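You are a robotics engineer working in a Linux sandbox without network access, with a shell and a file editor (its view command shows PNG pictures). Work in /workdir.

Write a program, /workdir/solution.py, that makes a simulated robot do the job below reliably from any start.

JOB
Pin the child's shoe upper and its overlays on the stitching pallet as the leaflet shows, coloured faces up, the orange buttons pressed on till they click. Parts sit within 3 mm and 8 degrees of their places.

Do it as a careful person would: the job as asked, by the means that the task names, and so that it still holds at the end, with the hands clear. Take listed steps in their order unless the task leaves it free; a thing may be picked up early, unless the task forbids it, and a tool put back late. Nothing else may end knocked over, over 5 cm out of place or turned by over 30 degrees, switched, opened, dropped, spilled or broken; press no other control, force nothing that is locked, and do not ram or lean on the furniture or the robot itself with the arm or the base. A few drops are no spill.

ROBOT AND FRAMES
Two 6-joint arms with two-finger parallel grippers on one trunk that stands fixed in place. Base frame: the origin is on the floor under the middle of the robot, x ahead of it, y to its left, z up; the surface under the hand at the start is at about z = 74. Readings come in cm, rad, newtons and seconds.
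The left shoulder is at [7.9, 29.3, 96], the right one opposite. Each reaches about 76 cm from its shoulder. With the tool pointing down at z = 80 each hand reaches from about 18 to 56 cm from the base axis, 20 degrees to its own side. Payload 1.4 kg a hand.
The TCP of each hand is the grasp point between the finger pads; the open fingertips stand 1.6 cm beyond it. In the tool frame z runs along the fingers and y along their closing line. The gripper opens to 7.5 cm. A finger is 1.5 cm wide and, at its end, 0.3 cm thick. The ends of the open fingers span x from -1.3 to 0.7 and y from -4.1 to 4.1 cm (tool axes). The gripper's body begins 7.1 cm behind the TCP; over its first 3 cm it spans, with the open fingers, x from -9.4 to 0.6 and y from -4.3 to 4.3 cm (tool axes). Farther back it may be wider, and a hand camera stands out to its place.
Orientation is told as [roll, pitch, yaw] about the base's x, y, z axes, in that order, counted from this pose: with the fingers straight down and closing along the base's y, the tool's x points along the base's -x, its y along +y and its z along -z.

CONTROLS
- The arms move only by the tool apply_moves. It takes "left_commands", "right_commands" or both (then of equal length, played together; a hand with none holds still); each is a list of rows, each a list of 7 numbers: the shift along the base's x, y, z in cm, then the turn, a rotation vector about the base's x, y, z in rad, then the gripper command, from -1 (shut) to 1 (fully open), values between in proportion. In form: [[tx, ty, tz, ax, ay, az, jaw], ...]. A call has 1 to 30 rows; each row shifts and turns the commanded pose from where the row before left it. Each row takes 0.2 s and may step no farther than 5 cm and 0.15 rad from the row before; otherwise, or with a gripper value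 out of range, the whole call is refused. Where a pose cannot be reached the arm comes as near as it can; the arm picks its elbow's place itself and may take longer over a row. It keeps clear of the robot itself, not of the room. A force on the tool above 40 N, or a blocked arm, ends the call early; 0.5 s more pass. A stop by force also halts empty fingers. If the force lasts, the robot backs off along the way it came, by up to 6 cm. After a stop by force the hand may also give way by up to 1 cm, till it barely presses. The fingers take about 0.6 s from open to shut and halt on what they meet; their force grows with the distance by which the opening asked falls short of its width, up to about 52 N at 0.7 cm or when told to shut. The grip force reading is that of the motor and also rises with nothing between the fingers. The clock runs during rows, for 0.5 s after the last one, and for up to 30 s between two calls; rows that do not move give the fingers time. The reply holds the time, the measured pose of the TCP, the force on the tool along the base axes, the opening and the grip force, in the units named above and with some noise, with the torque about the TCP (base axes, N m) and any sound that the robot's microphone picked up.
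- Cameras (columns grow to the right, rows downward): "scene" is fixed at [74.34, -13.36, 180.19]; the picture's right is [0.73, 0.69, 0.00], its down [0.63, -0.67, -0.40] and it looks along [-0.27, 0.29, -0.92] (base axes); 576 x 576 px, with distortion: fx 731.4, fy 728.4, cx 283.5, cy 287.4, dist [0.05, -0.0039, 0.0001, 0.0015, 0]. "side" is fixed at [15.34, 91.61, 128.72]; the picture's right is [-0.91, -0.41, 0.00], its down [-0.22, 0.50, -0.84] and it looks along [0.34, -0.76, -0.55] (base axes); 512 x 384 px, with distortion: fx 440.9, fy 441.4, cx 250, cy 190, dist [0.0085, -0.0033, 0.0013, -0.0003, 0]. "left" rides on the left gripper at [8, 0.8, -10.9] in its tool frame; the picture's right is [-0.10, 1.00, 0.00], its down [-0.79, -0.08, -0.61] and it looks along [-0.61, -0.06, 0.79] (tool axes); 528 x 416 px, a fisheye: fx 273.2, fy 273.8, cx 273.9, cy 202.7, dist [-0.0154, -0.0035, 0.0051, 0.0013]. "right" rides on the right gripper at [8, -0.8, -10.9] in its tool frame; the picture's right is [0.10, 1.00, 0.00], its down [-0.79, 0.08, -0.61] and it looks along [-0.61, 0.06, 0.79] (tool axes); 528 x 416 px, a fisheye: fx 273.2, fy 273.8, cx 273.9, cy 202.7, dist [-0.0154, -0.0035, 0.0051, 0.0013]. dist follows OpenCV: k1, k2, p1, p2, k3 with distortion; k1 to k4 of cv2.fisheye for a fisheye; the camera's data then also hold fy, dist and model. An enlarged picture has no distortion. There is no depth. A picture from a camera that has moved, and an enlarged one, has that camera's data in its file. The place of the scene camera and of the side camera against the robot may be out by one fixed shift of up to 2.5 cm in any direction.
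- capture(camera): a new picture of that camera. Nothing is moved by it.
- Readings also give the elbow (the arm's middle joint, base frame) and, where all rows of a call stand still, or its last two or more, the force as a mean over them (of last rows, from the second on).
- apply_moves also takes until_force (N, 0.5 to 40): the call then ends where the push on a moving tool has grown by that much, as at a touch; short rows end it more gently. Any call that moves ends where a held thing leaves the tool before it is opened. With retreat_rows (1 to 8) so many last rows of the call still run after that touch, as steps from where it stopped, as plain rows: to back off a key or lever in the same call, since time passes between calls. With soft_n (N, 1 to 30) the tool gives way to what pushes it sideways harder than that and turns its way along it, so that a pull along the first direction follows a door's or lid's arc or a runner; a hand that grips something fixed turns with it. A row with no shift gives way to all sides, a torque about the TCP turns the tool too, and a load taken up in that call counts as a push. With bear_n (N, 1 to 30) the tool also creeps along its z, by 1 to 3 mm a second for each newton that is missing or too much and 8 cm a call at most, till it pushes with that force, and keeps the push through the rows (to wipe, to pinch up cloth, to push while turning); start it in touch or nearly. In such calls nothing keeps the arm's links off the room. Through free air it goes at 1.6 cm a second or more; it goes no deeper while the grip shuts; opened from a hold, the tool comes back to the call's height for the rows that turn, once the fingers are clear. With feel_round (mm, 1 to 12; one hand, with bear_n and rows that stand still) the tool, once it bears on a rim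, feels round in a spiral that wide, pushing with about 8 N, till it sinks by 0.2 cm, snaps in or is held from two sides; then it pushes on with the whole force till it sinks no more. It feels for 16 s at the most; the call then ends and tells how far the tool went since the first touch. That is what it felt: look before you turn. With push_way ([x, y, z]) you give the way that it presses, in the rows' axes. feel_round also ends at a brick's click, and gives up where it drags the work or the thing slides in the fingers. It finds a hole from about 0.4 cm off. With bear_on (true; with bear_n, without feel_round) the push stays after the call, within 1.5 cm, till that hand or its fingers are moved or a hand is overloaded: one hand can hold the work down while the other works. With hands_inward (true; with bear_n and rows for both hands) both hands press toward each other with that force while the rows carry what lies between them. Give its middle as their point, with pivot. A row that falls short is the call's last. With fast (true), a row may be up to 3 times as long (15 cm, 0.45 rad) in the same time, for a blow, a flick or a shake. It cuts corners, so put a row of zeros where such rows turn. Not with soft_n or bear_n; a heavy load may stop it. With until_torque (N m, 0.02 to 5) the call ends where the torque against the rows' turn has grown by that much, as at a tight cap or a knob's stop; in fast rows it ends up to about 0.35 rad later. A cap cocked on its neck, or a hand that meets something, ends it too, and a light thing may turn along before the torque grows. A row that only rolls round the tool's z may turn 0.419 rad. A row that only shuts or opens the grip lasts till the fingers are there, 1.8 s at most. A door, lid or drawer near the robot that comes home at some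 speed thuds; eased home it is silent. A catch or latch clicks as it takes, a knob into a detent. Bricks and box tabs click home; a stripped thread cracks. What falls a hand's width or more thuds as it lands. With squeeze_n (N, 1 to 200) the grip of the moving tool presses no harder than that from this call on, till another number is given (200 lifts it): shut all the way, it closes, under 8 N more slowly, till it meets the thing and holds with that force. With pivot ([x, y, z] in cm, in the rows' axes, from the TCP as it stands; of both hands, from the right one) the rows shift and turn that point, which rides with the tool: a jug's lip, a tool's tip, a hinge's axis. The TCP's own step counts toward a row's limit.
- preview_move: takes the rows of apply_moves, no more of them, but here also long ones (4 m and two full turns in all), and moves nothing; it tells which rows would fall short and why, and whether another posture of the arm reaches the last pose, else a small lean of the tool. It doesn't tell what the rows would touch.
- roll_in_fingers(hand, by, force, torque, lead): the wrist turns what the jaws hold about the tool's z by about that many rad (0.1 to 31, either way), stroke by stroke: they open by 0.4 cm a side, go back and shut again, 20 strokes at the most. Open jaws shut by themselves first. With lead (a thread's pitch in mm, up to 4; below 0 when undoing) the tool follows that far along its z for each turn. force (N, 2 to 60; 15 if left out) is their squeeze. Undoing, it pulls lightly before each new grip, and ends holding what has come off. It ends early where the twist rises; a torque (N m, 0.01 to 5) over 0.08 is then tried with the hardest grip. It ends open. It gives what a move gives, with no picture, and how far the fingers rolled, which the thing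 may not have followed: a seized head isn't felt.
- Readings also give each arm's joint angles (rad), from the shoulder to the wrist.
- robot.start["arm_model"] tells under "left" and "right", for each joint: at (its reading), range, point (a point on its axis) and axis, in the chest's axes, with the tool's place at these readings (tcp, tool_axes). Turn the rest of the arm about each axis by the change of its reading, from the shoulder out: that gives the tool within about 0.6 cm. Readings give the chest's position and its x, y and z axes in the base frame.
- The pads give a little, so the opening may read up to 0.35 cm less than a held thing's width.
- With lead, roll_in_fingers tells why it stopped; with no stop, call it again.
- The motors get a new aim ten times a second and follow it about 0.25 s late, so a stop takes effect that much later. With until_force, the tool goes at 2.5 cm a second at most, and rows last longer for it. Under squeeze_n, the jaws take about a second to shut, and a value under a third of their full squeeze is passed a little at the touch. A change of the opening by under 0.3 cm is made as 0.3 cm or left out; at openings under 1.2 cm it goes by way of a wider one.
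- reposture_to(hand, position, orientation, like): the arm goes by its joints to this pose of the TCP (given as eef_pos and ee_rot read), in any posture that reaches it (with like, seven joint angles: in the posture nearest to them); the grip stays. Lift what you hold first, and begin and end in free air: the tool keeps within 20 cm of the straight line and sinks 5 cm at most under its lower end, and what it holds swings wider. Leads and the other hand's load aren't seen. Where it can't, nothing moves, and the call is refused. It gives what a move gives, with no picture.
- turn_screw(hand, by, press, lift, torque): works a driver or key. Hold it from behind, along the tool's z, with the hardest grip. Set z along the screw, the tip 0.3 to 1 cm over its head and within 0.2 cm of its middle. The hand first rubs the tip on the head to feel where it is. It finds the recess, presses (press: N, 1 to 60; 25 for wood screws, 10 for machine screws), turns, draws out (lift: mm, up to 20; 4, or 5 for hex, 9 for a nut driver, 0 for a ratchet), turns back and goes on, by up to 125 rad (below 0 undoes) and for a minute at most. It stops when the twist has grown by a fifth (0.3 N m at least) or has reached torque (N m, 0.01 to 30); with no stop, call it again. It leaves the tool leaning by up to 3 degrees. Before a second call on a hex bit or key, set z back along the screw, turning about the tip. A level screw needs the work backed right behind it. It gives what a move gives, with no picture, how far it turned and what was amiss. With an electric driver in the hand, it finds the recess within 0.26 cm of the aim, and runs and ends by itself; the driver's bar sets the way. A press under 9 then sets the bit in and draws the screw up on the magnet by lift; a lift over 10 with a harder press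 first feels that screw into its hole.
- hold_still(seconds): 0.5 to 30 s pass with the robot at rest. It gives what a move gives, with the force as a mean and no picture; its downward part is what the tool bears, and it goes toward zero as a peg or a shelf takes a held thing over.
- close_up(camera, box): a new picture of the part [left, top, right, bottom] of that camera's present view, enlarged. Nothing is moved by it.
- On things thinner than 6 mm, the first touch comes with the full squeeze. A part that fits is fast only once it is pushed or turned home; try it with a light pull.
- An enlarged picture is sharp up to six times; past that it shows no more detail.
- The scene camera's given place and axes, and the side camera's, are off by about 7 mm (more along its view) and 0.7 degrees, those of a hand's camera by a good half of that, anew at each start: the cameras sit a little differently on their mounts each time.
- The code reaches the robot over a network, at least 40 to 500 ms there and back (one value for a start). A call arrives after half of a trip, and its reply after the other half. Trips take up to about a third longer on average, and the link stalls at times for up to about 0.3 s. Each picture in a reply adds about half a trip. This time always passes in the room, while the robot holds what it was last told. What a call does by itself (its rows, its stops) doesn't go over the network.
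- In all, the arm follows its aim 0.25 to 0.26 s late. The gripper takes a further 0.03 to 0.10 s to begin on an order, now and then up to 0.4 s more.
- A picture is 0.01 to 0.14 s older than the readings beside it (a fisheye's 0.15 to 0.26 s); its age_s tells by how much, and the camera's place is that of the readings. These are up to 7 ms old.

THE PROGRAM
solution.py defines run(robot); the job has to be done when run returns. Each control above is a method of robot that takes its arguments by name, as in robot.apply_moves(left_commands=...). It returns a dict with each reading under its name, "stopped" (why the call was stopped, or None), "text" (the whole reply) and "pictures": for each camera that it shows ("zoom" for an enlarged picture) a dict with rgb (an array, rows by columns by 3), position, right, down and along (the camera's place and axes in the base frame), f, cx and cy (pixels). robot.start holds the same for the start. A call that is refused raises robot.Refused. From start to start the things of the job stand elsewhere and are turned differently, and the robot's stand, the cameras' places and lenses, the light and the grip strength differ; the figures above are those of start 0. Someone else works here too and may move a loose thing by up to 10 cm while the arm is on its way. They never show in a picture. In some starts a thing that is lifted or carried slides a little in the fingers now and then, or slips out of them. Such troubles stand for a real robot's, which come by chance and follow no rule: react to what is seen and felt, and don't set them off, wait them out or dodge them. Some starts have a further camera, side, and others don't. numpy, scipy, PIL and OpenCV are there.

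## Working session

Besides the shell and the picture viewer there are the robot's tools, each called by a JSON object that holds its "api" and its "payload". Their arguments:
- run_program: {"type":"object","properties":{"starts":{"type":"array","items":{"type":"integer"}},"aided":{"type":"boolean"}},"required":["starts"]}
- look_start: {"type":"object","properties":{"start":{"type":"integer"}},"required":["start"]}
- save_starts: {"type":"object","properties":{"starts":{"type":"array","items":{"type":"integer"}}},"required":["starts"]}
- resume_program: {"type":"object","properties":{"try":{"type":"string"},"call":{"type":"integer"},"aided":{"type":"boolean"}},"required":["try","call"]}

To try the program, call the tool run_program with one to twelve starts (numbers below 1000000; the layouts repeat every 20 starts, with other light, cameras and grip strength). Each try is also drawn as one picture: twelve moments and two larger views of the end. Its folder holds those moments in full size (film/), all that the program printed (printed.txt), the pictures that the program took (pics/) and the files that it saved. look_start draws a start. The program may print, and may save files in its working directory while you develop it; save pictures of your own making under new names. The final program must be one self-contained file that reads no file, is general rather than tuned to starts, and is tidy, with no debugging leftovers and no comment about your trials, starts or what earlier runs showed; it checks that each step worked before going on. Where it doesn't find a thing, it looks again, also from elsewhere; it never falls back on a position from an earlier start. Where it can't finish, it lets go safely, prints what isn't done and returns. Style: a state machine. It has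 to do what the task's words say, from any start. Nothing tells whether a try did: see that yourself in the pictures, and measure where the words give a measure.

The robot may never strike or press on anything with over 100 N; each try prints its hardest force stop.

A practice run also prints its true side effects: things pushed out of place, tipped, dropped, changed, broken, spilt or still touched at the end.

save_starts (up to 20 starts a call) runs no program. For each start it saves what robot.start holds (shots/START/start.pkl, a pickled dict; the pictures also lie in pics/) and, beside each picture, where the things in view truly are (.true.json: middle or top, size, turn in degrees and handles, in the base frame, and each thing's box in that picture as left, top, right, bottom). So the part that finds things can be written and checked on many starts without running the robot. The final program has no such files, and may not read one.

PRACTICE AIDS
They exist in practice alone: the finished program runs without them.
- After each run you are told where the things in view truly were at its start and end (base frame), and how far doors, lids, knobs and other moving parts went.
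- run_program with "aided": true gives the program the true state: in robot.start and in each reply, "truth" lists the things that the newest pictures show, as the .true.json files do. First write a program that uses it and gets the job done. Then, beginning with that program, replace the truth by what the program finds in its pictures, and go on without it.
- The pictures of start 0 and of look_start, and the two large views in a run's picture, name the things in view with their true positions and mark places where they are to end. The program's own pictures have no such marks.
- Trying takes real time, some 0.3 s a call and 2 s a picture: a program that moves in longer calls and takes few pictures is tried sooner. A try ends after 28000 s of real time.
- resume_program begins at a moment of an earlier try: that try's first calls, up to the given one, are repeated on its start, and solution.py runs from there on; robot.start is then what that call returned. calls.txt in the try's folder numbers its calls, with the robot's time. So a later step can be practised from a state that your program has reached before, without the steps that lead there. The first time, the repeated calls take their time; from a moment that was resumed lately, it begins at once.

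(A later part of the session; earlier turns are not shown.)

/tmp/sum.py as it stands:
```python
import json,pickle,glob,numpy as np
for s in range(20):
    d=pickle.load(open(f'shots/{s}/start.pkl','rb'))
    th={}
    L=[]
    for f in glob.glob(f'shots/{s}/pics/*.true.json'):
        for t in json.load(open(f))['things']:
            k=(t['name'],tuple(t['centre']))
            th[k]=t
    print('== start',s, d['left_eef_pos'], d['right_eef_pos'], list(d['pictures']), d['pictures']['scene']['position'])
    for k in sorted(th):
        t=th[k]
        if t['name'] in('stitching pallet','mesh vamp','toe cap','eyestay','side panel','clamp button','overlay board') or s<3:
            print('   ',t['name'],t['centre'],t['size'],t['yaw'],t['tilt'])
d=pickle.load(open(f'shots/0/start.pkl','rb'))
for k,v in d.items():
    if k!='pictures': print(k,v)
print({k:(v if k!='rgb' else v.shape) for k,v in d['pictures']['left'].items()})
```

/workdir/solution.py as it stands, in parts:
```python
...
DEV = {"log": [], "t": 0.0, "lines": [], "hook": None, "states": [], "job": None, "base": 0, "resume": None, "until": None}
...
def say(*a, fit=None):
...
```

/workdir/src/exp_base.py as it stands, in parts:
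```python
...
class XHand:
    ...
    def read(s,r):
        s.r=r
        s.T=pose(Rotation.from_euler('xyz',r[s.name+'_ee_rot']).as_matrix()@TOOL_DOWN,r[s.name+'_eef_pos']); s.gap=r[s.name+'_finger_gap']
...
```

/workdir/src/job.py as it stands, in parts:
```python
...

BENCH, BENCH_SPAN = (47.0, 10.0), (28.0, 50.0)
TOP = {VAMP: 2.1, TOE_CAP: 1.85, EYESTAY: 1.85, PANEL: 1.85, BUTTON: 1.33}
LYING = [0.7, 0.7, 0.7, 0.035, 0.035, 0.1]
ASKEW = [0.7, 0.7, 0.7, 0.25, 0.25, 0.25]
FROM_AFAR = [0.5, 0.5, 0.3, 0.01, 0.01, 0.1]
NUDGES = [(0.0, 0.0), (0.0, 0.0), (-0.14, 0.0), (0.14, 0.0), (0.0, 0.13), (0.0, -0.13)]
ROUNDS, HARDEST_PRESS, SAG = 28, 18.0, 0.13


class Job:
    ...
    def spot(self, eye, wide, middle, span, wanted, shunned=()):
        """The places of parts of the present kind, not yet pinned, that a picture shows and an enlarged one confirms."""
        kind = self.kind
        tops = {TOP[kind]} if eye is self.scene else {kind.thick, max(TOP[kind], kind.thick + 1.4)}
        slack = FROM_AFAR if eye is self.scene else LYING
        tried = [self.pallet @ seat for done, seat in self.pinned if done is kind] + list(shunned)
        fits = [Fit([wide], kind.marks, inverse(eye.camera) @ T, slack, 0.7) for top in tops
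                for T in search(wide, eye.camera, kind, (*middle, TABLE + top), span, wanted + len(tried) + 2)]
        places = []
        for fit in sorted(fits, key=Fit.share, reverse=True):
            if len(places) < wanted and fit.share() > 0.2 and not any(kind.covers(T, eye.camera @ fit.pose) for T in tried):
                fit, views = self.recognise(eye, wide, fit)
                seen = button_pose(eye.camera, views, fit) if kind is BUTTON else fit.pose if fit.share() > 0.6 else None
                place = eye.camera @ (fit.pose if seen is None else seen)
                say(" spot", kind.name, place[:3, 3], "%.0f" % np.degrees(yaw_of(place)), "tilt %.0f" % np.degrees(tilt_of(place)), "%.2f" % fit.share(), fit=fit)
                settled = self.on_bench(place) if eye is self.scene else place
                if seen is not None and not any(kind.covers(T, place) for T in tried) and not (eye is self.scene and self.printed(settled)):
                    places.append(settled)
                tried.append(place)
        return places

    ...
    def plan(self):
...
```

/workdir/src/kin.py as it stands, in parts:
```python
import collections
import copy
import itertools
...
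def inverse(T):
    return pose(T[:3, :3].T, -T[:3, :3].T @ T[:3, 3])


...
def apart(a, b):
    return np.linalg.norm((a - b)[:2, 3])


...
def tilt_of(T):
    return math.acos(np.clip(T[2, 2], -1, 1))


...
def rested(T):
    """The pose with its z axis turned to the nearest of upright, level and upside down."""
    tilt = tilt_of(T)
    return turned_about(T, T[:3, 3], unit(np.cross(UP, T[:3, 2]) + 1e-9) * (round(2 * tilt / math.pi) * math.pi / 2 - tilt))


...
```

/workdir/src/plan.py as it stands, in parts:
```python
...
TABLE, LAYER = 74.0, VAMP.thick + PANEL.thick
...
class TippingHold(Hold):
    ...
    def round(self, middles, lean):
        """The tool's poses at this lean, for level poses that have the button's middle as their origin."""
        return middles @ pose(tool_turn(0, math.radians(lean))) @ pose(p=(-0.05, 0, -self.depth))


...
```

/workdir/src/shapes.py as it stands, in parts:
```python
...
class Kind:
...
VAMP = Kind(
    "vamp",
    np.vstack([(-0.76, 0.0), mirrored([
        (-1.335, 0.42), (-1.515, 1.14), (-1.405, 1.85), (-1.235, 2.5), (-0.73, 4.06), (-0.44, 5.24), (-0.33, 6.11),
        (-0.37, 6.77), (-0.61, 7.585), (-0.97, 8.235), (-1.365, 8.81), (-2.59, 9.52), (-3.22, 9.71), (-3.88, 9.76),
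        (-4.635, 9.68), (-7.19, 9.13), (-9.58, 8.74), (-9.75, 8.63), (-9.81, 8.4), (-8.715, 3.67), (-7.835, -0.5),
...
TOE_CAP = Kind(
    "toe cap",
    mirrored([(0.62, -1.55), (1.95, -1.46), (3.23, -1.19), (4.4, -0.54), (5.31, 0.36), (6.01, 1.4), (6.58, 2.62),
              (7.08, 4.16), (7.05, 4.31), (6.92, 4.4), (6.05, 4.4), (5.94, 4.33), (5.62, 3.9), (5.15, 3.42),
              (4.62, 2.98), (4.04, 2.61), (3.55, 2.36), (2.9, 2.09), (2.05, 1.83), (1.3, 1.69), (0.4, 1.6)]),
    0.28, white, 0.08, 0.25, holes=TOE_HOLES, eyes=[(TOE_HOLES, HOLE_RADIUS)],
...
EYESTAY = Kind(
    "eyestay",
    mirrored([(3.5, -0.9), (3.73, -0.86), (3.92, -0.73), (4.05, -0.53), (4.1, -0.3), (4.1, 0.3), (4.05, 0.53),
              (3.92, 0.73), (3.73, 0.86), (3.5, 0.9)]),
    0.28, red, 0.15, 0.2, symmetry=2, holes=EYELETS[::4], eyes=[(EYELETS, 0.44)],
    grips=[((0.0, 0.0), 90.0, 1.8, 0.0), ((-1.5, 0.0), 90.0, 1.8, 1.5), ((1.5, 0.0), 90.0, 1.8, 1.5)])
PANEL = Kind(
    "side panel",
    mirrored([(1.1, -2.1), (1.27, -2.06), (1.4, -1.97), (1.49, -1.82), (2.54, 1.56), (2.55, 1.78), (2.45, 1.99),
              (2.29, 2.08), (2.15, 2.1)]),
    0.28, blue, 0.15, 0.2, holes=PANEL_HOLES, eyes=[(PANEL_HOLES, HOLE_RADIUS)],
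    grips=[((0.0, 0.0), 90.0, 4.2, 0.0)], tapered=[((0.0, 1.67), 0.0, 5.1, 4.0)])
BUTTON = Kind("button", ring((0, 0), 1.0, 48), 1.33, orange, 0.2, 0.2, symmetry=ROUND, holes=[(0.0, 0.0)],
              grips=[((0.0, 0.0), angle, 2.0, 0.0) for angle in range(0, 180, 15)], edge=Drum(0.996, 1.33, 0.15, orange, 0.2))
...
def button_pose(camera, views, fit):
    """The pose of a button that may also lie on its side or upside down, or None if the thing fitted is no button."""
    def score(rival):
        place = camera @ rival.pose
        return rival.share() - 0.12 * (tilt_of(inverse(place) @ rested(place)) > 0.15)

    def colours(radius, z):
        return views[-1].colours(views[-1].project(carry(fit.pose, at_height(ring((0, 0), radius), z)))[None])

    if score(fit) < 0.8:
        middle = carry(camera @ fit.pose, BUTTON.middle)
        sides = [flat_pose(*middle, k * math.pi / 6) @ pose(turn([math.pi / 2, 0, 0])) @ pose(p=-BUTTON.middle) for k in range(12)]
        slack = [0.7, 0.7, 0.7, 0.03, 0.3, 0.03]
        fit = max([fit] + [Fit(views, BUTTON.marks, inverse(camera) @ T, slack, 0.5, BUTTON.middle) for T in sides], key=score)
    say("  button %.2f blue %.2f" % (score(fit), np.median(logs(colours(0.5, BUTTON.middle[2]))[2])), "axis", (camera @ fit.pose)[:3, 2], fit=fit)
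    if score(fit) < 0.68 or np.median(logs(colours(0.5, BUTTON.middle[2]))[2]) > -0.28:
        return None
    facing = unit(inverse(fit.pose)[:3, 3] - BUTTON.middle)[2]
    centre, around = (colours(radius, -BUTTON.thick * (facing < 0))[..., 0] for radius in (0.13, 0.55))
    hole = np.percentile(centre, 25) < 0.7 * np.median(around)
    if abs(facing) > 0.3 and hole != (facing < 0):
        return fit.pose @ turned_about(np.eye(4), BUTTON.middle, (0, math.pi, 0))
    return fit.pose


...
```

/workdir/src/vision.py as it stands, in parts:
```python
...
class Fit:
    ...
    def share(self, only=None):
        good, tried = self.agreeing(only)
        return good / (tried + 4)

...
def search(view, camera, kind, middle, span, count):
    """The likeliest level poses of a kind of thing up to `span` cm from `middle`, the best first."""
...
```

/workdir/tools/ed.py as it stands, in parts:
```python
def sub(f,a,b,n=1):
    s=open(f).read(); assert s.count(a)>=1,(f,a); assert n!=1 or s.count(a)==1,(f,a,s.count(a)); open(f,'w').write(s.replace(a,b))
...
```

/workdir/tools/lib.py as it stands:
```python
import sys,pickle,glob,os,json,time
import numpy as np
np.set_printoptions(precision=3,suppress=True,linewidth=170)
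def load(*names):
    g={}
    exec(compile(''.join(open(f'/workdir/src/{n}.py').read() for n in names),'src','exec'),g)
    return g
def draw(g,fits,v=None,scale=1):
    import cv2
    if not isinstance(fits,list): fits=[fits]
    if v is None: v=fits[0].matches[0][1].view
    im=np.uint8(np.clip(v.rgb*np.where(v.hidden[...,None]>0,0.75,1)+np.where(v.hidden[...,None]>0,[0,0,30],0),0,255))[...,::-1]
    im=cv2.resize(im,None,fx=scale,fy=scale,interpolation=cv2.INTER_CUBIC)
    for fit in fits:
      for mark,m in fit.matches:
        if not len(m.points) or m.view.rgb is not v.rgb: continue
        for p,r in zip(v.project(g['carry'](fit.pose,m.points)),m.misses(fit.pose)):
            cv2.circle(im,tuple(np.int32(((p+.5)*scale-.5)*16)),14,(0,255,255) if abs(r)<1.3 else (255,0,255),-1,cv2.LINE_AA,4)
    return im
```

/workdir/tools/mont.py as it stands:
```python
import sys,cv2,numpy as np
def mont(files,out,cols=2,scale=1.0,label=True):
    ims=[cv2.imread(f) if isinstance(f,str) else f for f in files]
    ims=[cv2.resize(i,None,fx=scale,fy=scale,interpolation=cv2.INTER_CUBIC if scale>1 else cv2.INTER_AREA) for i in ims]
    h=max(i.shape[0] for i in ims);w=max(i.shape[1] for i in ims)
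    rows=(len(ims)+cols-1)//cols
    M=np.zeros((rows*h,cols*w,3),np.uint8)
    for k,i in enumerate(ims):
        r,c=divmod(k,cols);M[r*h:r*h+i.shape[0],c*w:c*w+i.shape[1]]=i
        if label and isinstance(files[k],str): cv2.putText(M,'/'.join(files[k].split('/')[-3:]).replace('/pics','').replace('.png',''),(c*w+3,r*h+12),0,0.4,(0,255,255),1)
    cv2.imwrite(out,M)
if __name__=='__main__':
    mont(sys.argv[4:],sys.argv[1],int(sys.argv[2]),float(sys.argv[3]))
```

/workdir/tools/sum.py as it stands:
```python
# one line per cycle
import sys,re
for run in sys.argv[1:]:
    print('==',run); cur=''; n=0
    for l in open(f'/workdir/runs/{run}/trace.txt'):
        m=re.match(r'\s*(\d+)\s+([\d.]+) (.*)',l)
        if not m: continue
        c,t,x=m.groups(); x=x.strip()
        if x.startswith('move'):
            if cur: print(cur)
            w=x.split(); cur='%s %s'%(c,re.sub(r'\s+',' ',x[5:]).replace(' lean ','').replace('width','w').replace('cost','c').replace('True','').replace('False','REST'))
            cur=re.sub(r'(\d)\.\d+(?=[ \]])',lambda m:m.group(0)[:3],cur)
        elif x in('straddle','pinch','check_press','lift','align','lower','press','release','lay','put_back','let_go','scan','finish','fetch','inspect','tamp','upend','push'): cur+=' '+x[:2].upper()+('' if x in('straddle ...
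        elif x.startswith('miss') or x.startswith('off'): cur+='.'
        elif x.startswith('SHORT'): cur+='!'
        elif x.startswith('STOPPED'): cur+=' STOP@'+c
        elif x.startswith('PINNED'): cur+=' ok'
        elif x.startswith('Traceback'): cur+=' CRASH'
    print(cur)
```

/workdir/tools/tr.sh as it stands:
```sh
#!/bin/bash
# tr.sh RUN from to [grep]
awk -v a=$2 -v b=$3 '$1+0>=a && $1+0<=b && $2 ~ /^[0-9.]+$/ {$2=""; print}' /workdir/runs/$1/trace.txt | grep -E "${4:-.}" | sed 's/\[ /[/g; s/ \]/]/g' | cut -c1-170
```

```bash
cd /workdir; python3 tools/sum.py 018_start212 018_start213 018_start214 018_start215 018_start216 018_start218 018_start219 018_start230 018_start232 | cut -c1-150 | grep -v "ST\.* PI LI AL\.* LO\.* \(PRE \)\?RE ok$"; ls runs/018_start217 | head -20
```

```text
== 018_start212
24 vamp left10 w 6.8 c 9.1 [49.7 43.7] -> [49.7 43.7] REST ST. PI LI LAY LET
135 toe cap right28 w 3.2 c 19.9 [ 55.6 -11.0] -> [33.6 1.6] REST ST. PI LI LAY LET
393 side panel right20 w 4.2 c 9.4 [49.4 -6.6] -> [31.5 10.2] REST ST. PI LI LAY LET
625 button left28 w 2.0 c 5.5 [29.6 16.4 ] -> [59.6 16.4]  ST. PI LI AL... LO.. PRE RE ok FIN
== 018_start213
83 toe cap right36 w 2.6 c 13.3 [ 59.9 -24.6] -> [43.2 -1.9]  ST. PI LET
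105 toe cap right36 w 3.1 c 14.3 [ 62.2 -24.3] -> [43.2 -1.9] 
111 toe cap right36 w 3.1 c 16.4 [ 62.3 -24.4] -> [40.8 16.2] REST ST. PI LET
135 toe cap right36 w 3.1 c 17.6 [ 63.2 -23.1] -> [43.2 -1.9] 
139 toe cap right41 w 3.2 c 18.1 [ 63.3 -23.2] -> [40.7 16.2] REST ST. PI LI LAY LET
231 eyestay right28 w 1.8 c 5.3 [ 42.1 -25.9] -> [54.0 -3.8]  ST. PI LI AL... LO.. AL... LO.. RE ok
404 side panel right20 w 4.2 c 12.3 [ 53.0 -21.3 ] -> [ 34.8 -16.2] REST ST. PI LI LAY LET
632 button right28 w 2.0 c 5.0 [33.4 0.9] -> [55.7 -8.5]  ST. PI LI AL... LO.. PRE RE ok FIN
== 018_start214
627 button left20 w 2.0 c 3.6 [34.5 11.3 ] -> [55.0 3.5]  ST. PI LI AL.. LO.. PRE RE ok FIN
== 018_start215
237 side panel right20 w 4.2 c 10.9 [ 53.3 -14.7 ] -> [34.7 7.5 ] REST ST. PI LI LAY LET
324 side panel right20 w 4.2 c 12.6 [53.1 -5.7] -> [34.2 8.4] REST ST. PI LI LAY LET
545 button left28 w 2.0 c 6.2 [32.4 -5.9] -> [56.8 6.2]  ST. PI LI AL... LO.. PRE RE ok FIN
== 018_start216
231 side panel right20 w 4.2 c 11.7 [ 53.0 -18.4] -> [36.2 -2.5 ] REST ST. PI LI LAY LET
322 side panel right20 w 4.2 c 15.0 [52.1 -9.7] -> [36.2 -3. ] REST ST. PI LI LAY LET
538 button left36 w 2.0 c 7.8 [37.4 21.3] -> [57.3 1.6]  ST. PI LI AL........ PUT LAY LET
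662 button left36 w 2.0 c 8.1 [57.9 24.2] -> [57.3 1.6]  ST. PI LI AL....... LO.. PRE RE ok FIN
== 018_start218
187 eyestay left20 w 1.8 c 2.0 [43.6 -2.7] -> [46. 19.2]  ST.. PI LI AL... LO.. AL... LO.. RE ok
482 button left10 w 2.0 c 1.9 [34.0 42.1] -> [48.3 13.8]  ST.. PI LI AL... LO.. PRE RE ok FIN
== 018_start219
114 toe cap right41 w 2.1 c 23.1 [58.6 -7.4] -> [34.3 -2.1] REST ST. PI LI LAY LET
401 side panel right20 w 4.2 c 12.1 [ 53.2 -12.7] -> [35.9 3.2] REST ST. PI LI LAY LET
628 button left28 w 2.0 c 5.5 [34.7 19.5] -> [57.0 8.9 ]  ST. PI LI AL... LO.. PRE RE ok FIN
== 018_start230
145 eyestay left28 w 1.8 c 4.7 [ 43.2 -14.6] -> [49.1 13.1]  ST. PI LET
351 side panel right20 w 4.2 c 9.7 [53.6 -9.0] -> [31.9 -6.7] REST ST. PI LI LAY LET
566 button left20 w 2.0 c 3.4 [ 32.5 -17.4] -> [50.3 2.6]  ST. PI LI AL... LO.. PRE RE ok FIN
== 018_start232
33 vamp left10 w 6.8 c 9.1 [50.8 41.6] -> [50.8 41.6] REST ST. PI LI LAY LET
111 toe cap right28 w 3.2 c 20.1 [ 56.7 -13.0] -> [34.6 -0.3] REST ST. PI LI LAY LET
399 side panel right20 w 4.2 c 9.4 [50.4 -9.0] -> [32.5 8.2] REST ST. PI LI LAY LET
626 button left28 w 2.0 c 5.5 [30.5 14.2] -> [60.5 14.0]  ST. PI LI AL... LO.. PRE RE ok FIN
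calls.txt
film
film.png
pics
printed.txt
rec.pkl
solution.py
states.pkl
trace.txt
```

View /workdir/runs/018_start217/film.png

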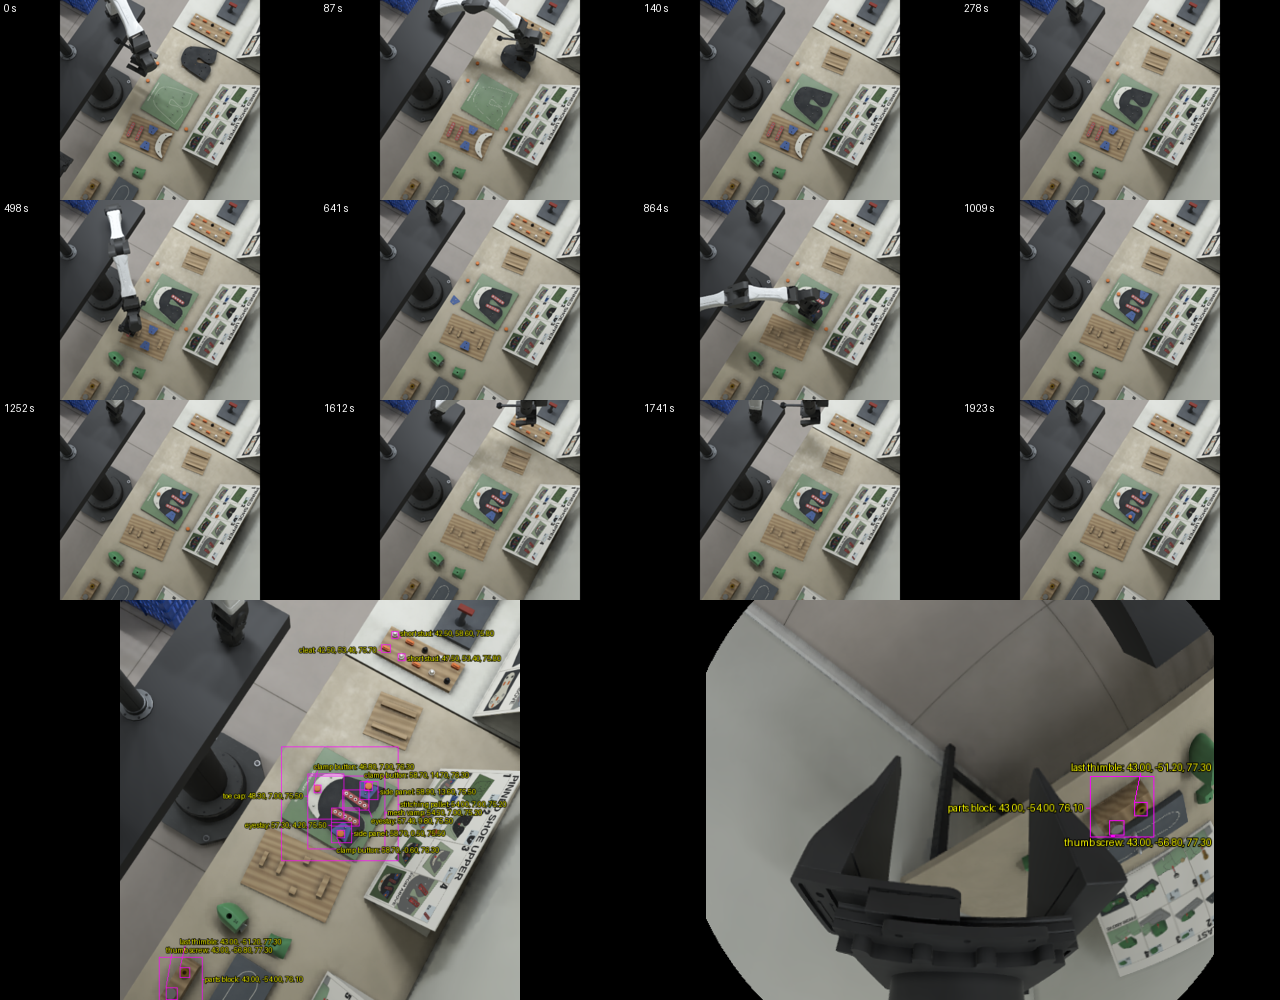

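```bash
cd /workdir; cat tools/pics.py; python3 tools/pics.py 018_start217 3 0.8 742 743 747 748 817 821; bash tools/tr.sh 018_start217 940 1030 | cut -c1-160 | head -60; cat runs/018_start217/printed.txt
```

```text
from lib import *
import cv2
from mont import mont
st,log=pickle.load(open(f'runs/{sys.argv[1]}/rec.pkl','rb'))
base=int(open(f'runs/{sys.argv[1]}/trace.txt').read().split()[0])
ims=[]
for i in map(int,sys.argv[4:]):
    while not log[i-base-1][2].get('pictures'): i-=1
    im=cv2.imdecode(list(log[i-base-1][2]['pictures'].values())[0]['rgb'],1); cv2.putText(im,str(i),(4,18),0,.6,(0,255,255),2); ims.append(im)
mont(ims,'/tmp/m.png',int(sys.argv[2]),float(sys.argv[3]))
946  survey
951  scene pallet [53.95 8.62 74.96] 0.91
952  rivals [0.68 0.69 0.82 0.88 0.79 0.88 0.88]
952  button 0.76 blue -0.61 axis [-0.15 -0.47 0.87]
952  spot button [61.41 6.03 77.89] 18 tilt 29 0.88
952  away 5.6 True
952  plan
952  move button left lean 41 width 2.0 cost 14.9 [61.4 6.43] -> [58.6 0.94] True
952  reach
957  button 0.72 blue -0.83 axis [0.19 0.11 0.98]
957  spot button [61.86 6.63 76.36] -0 tilt 13 0.84
957  straddle
962  part [61.81 6.48 76.35] tilt [10.7 6.4] moved [-0.05 -0.15 -0.01] [(140, 168)]
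962  off [0.14 0.2 1.69] [-0.01 0. -0.]
965  at grip [0.25 0.12 -0.2] [-1.0, -1.2, 0.3]
965  pinch
966  gap 1.9 width 2.0
968  part [61.9 6.75 76.26] tilt [5.9 9.2] moved [0.07 0.26 -0.] [(93, 100)]
968  overhang -0.27
968  lift
973  part [61.48 6.86 78.41] tilt [6.7 9.2] moved [-0.02 0.01 0.01] [(92, 100)]
973  bring
976  align
978  part [58.49 1.01 79.45] tilt [-0.1 -0.2] moved [-0.01 0.01 0.01] [(86, 100)]
980  pallet [54.06 8.21 74.49] [(75, 79), (18, 24), (66, 89)] doubt 0.013 True
980  miss [-0.37 -0.31] mean [-0.37 -0.31] z 3.51 3.51
984  part [58.79 0.98 78.73] tilt [-0.1 0.1] moved [-0. -0. -0.] [(88, 100)]
986  pallet [53.94 8.58 74.99] [(61, 63), (18, 28), (65, 87)] doubt 0.011 True
986  miss [0.06 -0.] mean [0.06 -0.] z 2.41 2.41
988  steer [0.03 -0.03 -0.06] 0.04
990  rivals [0.79 0.79 0.79 0.79 0.79 0.79 0.79]
990  part [58.82 1.04 77.92] tilt [0.2 0.2] moved [-0. 0.01 0.01] [(82, 100)]
992  pallet [53.94 8.6 75.01] [(62, 69), (15, 22), (59, 83)] doubt 0.013 True
992  miss [-0. 0.04] mean [-0. 0.04] z 1.58 1.58
992  lower
992  miss [-0. 0.04] mean [-0. 0.04] z 1.58 1.58
994  force [-1.8, 0.3, 1.1]
996  rivals [0.64 0.64 0.64 0.64 0.64 0.64 0.64]
996  part [58.81 1.06 77.48] tilt [0.1 0.1] moved [0. -0.01 -0.01] [(67, 100)]
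998  pallet [53.92 8.6 74.99] [(59, 65), (12, 22), (58, 82)] doubt 0.015 True
998  miss [-0. 0.03] mean [-0. 0.03] z 1.14 1.14
998  press
1001  pressed 0.7 [58.38 1.49 77.61] [-2.8, 1.5, 3.3] False
1003  pressed 1.4 [58.38 1.48 77.6] [-5.1, 3.3, 4.4] False
1005  pressed 2.0999999999999996 [58.37 1.46 77.57] [-7.5, 3.2, 6.4] False
1007  pressed 2.8 [58.34 1.47 77.43] [-5.3, 3.3, 9.0] True
1010  eased [58.34 1.42 77.56] [0.8, -0.4, 0.3]
1010  release
1014  PINNED button
1014  begin_part
1014  finish
lay was stopped: stopped in row 9 (right hand): the held thing left the tool; the commanded pose is now the measured one
```

```bash
cd /workdir; ls shots | tr '\n' ' '; ls shots/0 shots/0/pics; python3 - <<'E'
import json,glob,numpy as np,os
for s in range(20):
    th={}
    for f in glob.glob(f'shots/{s}/pics/*.true.json'):
        d=json.load(open(f))
        L=d if isinstance(d,list) else d.get('things',d)
        for t in L:
            p=t.get('middle') or t.get('top')
            th[(t['name'],tuple(p))]=t
    pal=[np.array(p) for n,p in th if 'pallet' in n][0]
    own=('clamp button','toe cap','eyestay','side panel','mesh vamp')
    o={n:max(np.linalg.norm((np.array(p)-pal)[:2]) for m,p in th if m==n) for n in own if any(m==n for m,p in th)}
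    f=sorted((round(float(np.linalg.norm((np.array(p)-pal)[:2])),0),n,p[2]) for n,p in th if n not in own and 'pallet' not in n)
    print(s,pal[:2],{k[:6]:round(v) for k,v in o.items()},f[:5])
E
```

```text
0 1 10 11 12 13 14 15 16 17 18 19 2 3 4 5 6 7 8 9 shots/0:
pics
start.pkl

shots/0/pics:
000_left.json
000_left.png
000_left.true.json
000_right.json
000_right.png
000_right.true.json
000_scene.json
000_scene.png
000_scene.true.json
000_side.json
000_side.png
000_side.true.jsonTraceback (most recent call last):
  File "<stdin>", line 9, in <module>
TypeError: 'NoneType' object is not iterable
```

View /tmp/m.png

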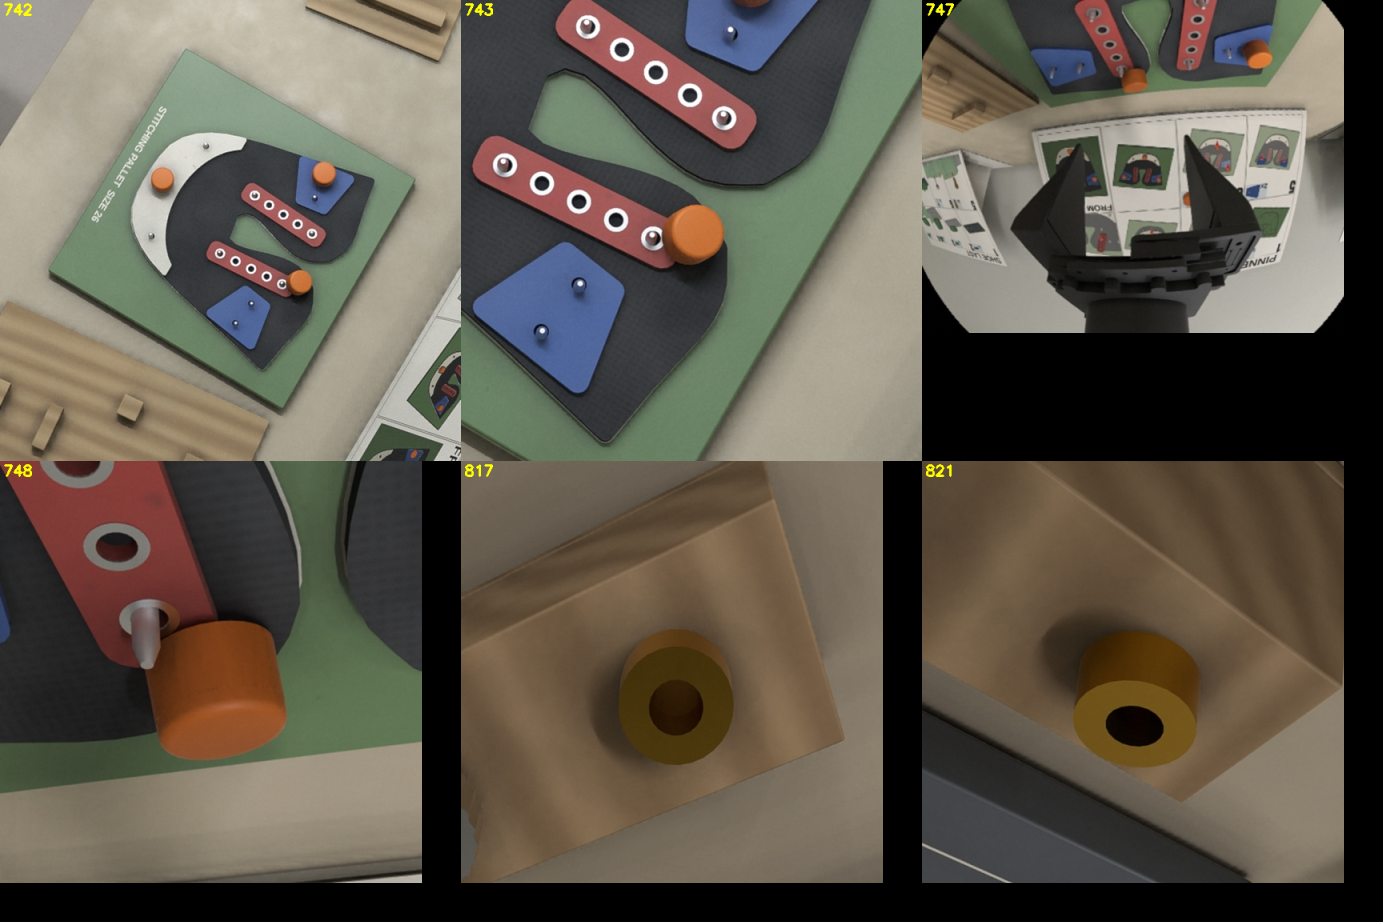

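```bash
cd /workdir; head -c 900 shots/0/pics/000_scene.true.json; echo; python3 - <<'E'
import json,glob,numpy as np,os
for s in range(20):
    th={}
    for f in glob.glob(f'shots/{s}/pics/*.true.json'):
        d=json.load(open(f))
        L=d if isinstance(d,list) else d.get('things',d)
        for t in L:
            p=[v for k,v in t.items() if k in('middle','top','at','position','centre')]
            if not p: 
                p=[v for k,v in t.items() if isinstance(v,list) and len(v)==3]
            th[(t['name'],tuple(p[0]))]=t
    pal=[np.array(p) for n,p in th if 'pallet' in n][0]
    own=('clamp button','toe cap','eyestay','side panel','mesh vamp')
    o={n:max(np.linalg.norm((np.array(p)-pal)[:2]) for m,p in th if m==n) for n in own if any(m==n for m,p in th)}
    f=sorted((round(float(np.linalg.norm((np.array(p)-pal)[:2]))),n,round(p[1])) for n,p in th if n not in own and 'pallet' not in n)
    print(s,pal[:2],{k[:6]:round(v) for k,v in o.items()},f[:5])
E
```

```text
{"time_s": 0.0, "things": [{"name": "stitching pallet", "centre": [46.1, 23.2, 75.2], "size": [23.6, 23.6, 2.4], "yaw": -90.0, "tilt": 0, "foot_top_z": [74.0, 76.4], "box": [207, 209, 419, 401]}, {"name": "mesh vamp", "centre": [49.4, 48.4, 75.9], "size": [19.6, 18.5, 0.4], "yaw": -96.0, "tilt": 0, "foot_top_z": [75.7, 76.1], "box": [377, 158, 509, 274]}, {"name": "toe cap", "centre": [58.6, -0.8, 75.7], "size": [14.2, 5.9, 0.2], "yaw": -91.0, "tilt": 0, "foot_top_z": [75.6, 75.8], "box": [232, 431, 313, 516]}, {"name": "eyestay", "centre": [45.3, -0.6, 75.7], "size": [1.8, 8.2, 0.2], "yaw": -1.0, "tilt": 0, "foot_top_z": [75.6, 75.8], "box": [176, 377, 223, 422]}, {"name": "side panel", "centre": [51.1, 3.7, 75.7], "size": [4.2, 5.1, 0.2], "yaw": 89.0, "tilt": 0, "foot_top_z": [75.6, 75.8],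 "box": [232, 384, 270, 421]}, {"name": "eyestay", "centre": [40.3, -0.5, 75.7], "size": [1.8, 8.2
0 [46.1 23.2] {'clamp ': 28, 'toe ca': 27, 'eyesta': 24, 'side p': 29, 'mesh v': 25} [(24, 'overlay board', -1), (60, 'last thimble', -36), (63, 'last stand', -39), (63, 'parts block', -39), (66, 'thumb screw', -42)]
1 [53.6  6.2] {'clamp ': 28, 'toe ca': 24, 'eyesta': 25, 'side p': 27, 'mesh v': 29} [(41, 'last heel', -34), (47, 'cleat', 53), (48, 'cleat', 53), (48, 'short stud', 53), (53, 'cleat', 59)]
2 [46.5 16.4] {'clamp ': 23, 'toe ca': 29, 'eyesta': 25, 'side p': 30, 'mesh v': 29} [(41, 'last heel', -24), (58, 'last thimble', -41), (61, 'last stand', -44), (61, 'parts block', -44), (64, 'thumb screw', -47)]
3 [52.4 15.6] {'clamp ': 28, 'toe ca': 25, 'eyesta': 26, 'side p': 28, 'mesh v': 29} [(48, 'short stud', 63), (49, 'cleat', 63), (54, 'short stud', 69), (58, 'last thimble', -41), (60, 'parts block', -44)]
4 [45.4 12.2] {'clamp ': 23, 'toe ca': 27, 'eyesta': 28, 'side p': 30, 'mesh v': 27} [(26, 'overlay board', -14), (41, 'instep block', -29), (42, 'last heel', -29), (60, 'last thimble', -46), (62, 'parts block', -49)]
5 [41.2 22.9] {'clamp ': 32, 'toe ca': 30, 'eyesta': 27, 'side p': 32, 'mesh v': 25} [(42, 'last heel', -19), (60, 'last thimble', -36), (62, 'last stand', -39), (62, 'parts block', -39), (65, 'thumb screw', -42)]
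6 [43.6 10.9] {'clamp ': 24, 'toe ca': 26, 'eyesta': 26, 'side p': 29, 'mesh v': 28} [(28, 'vamp rest', 38), (41, 'last heel', -29), (48, 'cleat', 58), (48, 'short stud', 58), (49, 'cleat', 58)]
7 [49.7  1.8] {'clamp ': 25, 'toe ca': 26, 'eyesta': 27, 'side p': 29, 'mesh v': 29} [(25, 'overlay board', -23), (29, 'vamp rest', 30), (41, 'instep block', -39), (42, 'last heel', -39), (59, 'last thimble', -56)]
8 [48.7 20.6] {'clamp ': 24, 'toe ca': 25, 'eyesta': 24, 'side p': 27, 'mesh v': 30} [(40, 'last heel', -19), (58, 'last thimble', -36), (60, 'last stand', -39), (61, 'parts block', -39), (63, 'thumb screw', -42)]
9 [44.  6.] {'clamp ': 23, 'toe ca': 26, 'eyesta': 29, 'side p': 30, 'mesh v': 25} [(25, 'vamp rest', 31), (26, 'overlay board', -20), (40, 'instep block', -34), (41, 'last heel', -34), (58, 'last thimble', -51)]
10 [45.8 11. ] {'clamp ': 30, 'toe ca': 27, 'eyesta': 24, 'side p': 29, 'mesh v': 30} [(40, 'last heel', -29), (58, 'last thimble', -46), (60, 'last stand', -49), (61, 'parts block', -49), (63, 'thumb screw', -52)]
11 [58.6 22.7] {'clamp ': 25, 'toe ca': 25, 'eyesta': 32, 'side p': 31, 'mesh v': 25} [(26, 'vamp rest', 48), (27, 'overlay board', -2), (44, 'last heel', -19), (61, 'last thimble', -36), (64, 'parts block', -39)]
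12 [54.  12.4] {'clamp ': 23, 'toe ca': 27, 'eyesta': 30, 'side p': 31, 'mesh v': 28} [(27, 'overlay board', -14), (28, 'vamp rest', 41), (42, 'instep block', -29), (44, 'last heel', -29), (61, 'last thimble', -46)]
13 [52.3  1.2] {'clamp ': 25, 'toe ca': 26, 'eyesta': 25, 'side p': 28, 'mesh v': 28} [(24, 'overlay board', -22), (28, 'vamp rest', 29), (41, 'instep block', -39), (41, 'last heel', -39), (58, 'last thimble', -56)]
14 [48.3 11.6] {'clamp ': 28, 'toe ca': 24, 'eyesta': 26, 'side p': 27, 'mesh v': 27} [(23, 'overlay board', -11), (41, 'instep block', -29), (43, 'last heel', -29), (60, 'last thimble', -46), (63, 'parts block', -49)]
15 [52.4 11.7] {'clamp ': 28, 'toe ca': 25, 'eyesta': 27, 'side p': 29, 'mesh v': 27} [(24, 'overlay board', -13), (27, 'vamp rest', 38), (41, 'instep block', -29), (42, 'last heel', -29), (60, 'last thimble', -46)]
16 [53.4 11.3] {'clamp ': 19, 'toe ca': 24, 'eyesta': 28, 'side p': 29, 'mesh v': 29} [(24, 'overlay board', -13), (29, 'vamp rest', 39), (41, 'last heel', -29), (58, 'last thimble', -46), (61, 'parts block', -49)]
17 [54.  7.] {'clamp ': 23, 'toe ca': 24, 'eyesta': 26, 'side p': 27, 'mesh v': 29} [(29, 'vamp rest', 36), (42, 'last heel', -34), (59, 'last thimble', -51), (61, 'last stand', -54), (62, 'parts block', -54)]
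18 [41.  21.9] {'clamp ': 31, 'toe ca': 29, 'eyesta': 25, 'side p': 30, 'mesh v': 28} [(41, 'last heel', -19), (59, 'last thimble', -36), (61, 'last stand', -39), (61, 'parts block', -39), (64, 'thumb screw', -42)]
19 [53.9 17.4] {'clamp ': 29, 'toe ca': 25, 'eyesta': 29, 'side p': 29, 'mesh v': 27} [(25, 'overlay board', -8), (27, 'vamp rest', 42), (42, 'last heel', -24), (60, 'last thimble', -41), (62, 'parts block', -44)]
```

```bash
cd /workdir; cat tools/ed.py; python3 - <<'E'
import sys; sys.path.append('tools')
from ed import *
sub(S,'''    def score(rival):
        place = camera @ rival.pose
        return rival.share() - 0.12 * (tilt_of(inverse(place) @ rested(place)) > 0.15)
''','''    def score(rival, likely_tilt=0.15):
        place = camera @ rival.pose
        return rival.share() - 0.12 * (tilt_of(inverse(place) @ rested(place)) > likely_tilt)
''')
sub(S,'if score(fit) < 0.68 or np.median','if score(fit, 0.35) < 0.68 or np.median')
sub(J,'''                for T in search(wide, eye.camera, kind, (*middle, TABLE + top), span, wanted + len(tried) + 2)]
''','''                for T in search(wide, eye.camera, kind, (*middle, TABLE + top), span, wanted + len(tried) + 2)
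                if apart(T, self.pallet) < KIT_RADIUS]
''')
sub(J,'''BENCH, BENCH_SPAN = (47.0, 10.0), (28.0, 50.0)
TOP = {VAMP: 2.1, TOE_CAP: 1.85, EYESTAY: 1.85, PANEL: 1.85, BUTTON: 1.33}
LYING = [0.7, 0.7, 0.7, 0.035, 0.035, 0.1]
ASKEW = [0.7, 0.7, 0.7, 0.25, 0.25, 0.25]
FROM_AFAR = [0.5, 0.5, 0.3, 0.01, 0.01, 0.1]
NUDGES = [(0.0, 0.0), (0.0, 0.0), (-0.14, 0.0), (0.14, 0.0), (0.0, 0.13), (0.0, -0.13)]
ROUNDS, HARDEST_PRESS, SAG = 28, 18.0, 0.13
''','''BENCH, BENCH_SPAN = (47.0, 10.0), (28.0, 50.0)  # the middle and half the size of the area that is searched
KIT_RADIUS = 44.0  # things farther from the pallet belong to other work
TOP = {VAMP: 2.1, TOE_CAP: 1.85, EYESTAY: 1.85, PANEL: 1.85, BUTTON: 1.33}  # above the table, as laid out
LYING = [0.7, 0.7, 0.7, 0.035, 0.035, 0.1]  # slacks of a fit: a level part, a tilted one, one in the scene picture
ASKEW = [0.7, 0.7, 0.7, 0.25, 0.25, 0.25]
FROM_AFAR = [0.5, 0.5, 0.3, 0.01, 0.01, 0.1]
NUDGES = [(0.0, 0.0), (0.0, 0.0), (-0.14, 0.0), (0.14, 0.0), (0.0, 0.13), (0.0, -0.13)]  # aims at the pins, in turn
ROUNDS = 28  # of looking and planning, for one part
HARDEST_PRESS = 18.0  # newtons, on a button
SAG = 0.13  # how far the soft arm sinks while the fingers shut
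''')
sub(K,'import collections\n','''"""Pins a shoe upper and its overlays on the stitching pallet and presses the three buttons on.

The order is the leaflet's: vamp, toe cap, eyestays, side panels, buttons. `Job` is the state machine. For each part it

    survey -> plan -> reach -> straddle -> pinch -> lift -> bring -> align -> lower (-> press) -> release,

by way of the table (lay -> set_down -> let_go) where no single grip reaches from the part to its pins.
Things are found and measured by fitting their outlines to the pictures. Lengths are in cm, angles in radians
unless they are a grip's heading or lean, and poses are 4 x 4 matrices.
"""

import collections
''')
E
sed -i 's/`Job` is the state machine. For each part it$/`Job` is the state machine; each part goes/' src/kin.py
cat > tools/final.sh <<'E'
#!/bin/bash
cd /workdir; cat src/kin.py src/vision.py src/shapes.py src/hand.py src/plan.py src/job.py | grep -v '^ *say(' > solution.py
python3 -m py_compile solution.py && python3 -c "exec(open('solution.py').read())"; grep -n "say\|DEV" solution.py; wc -l solution.py
E
chmod +x tools/final.sh; tools/final.sh; head -14 solution.py; awk 'length>140' solution.py | wc -l; awk '{print length}' solution.py | sort -n | tail -3; python3 -m pyflakes solution.py 2>&1 | head
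python3 - <<'E'
import ast,collections,re
src=open('/workdir/solution.py').read(); t=ast.parse(src)
names=collections.Counter(re.findall(r'[A-Za-z_]\w*',src))
for n in ast.walk(t):
    if isinstance(n,(ast.FunctionDef,ast.ClassDef)) and names[n.name]<2: print('unused def',n.name)
    if isinstance(n,ast.Name) and isinstance(n.ctx,ast.Store) and names[n.id]<2: print('unused',n.id,n.lineno)
    if isinstance(n,ast.Attribute) and isinstance(n.ctx,ast.Store) and len(re.findall(r'\.'+n.attr+r'\b',src))<2: print('unused attr',n.attr,n.lineno)
for f in ast.walk(t):
    if isinstance(f,ast.FunctionDef):
        st={n.id for n in ast.walk(f) if isinstance(n,ast.Name) and isinstance(n.ctx,ast.Store)}|{a.arg for a in f.args.args}
        ld={n.id for n in ast.walk(f) if isinstance(n,ast.Name) and isinstance(n.ctx,ast.Load)}
        if st-ld-{'_','self'}: print(f.name,st-ld-{'_','self'})
E
```

```text
def sub(f,a,b,n=1):
    s=open(f).read(); assert s.count(a)>=1,(f,a); assert n!=1 or s.count(a)==1,(f,a,s.count(a)); open(f,'w').write(s.replace(a,b))
K,V,S,H,P,J,D=['/workdir/src/%s.py'%n for n in 'kin vision shapes hand plan job dev'.split()]
1726 solution.py
"""Pins a shoe upper and its overlays on the stitching pallet and presses the three buttons on.

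The order is the leaflet's: vamp, toe cap, eyestays, side panels, buttons. `Job` is the state machine; each part goes

    survey -> plan -> reach -> straddle -> pinch -> lift -> bring -> align -> lower (-> press) -> release,

by way of the table (lay -> set_down -> let_go) where no single grip reaches from the part to its pins.
Things are found and measured by fitting their outlines to the pictures. Lengths are in cm, angles in radians
unless they are a grip's heading or lean, and poses are 4 x 4 matrices.
"""

import collections
import copy
import itertools
0
138
139
140
python3.13: No module named pyflakes
```

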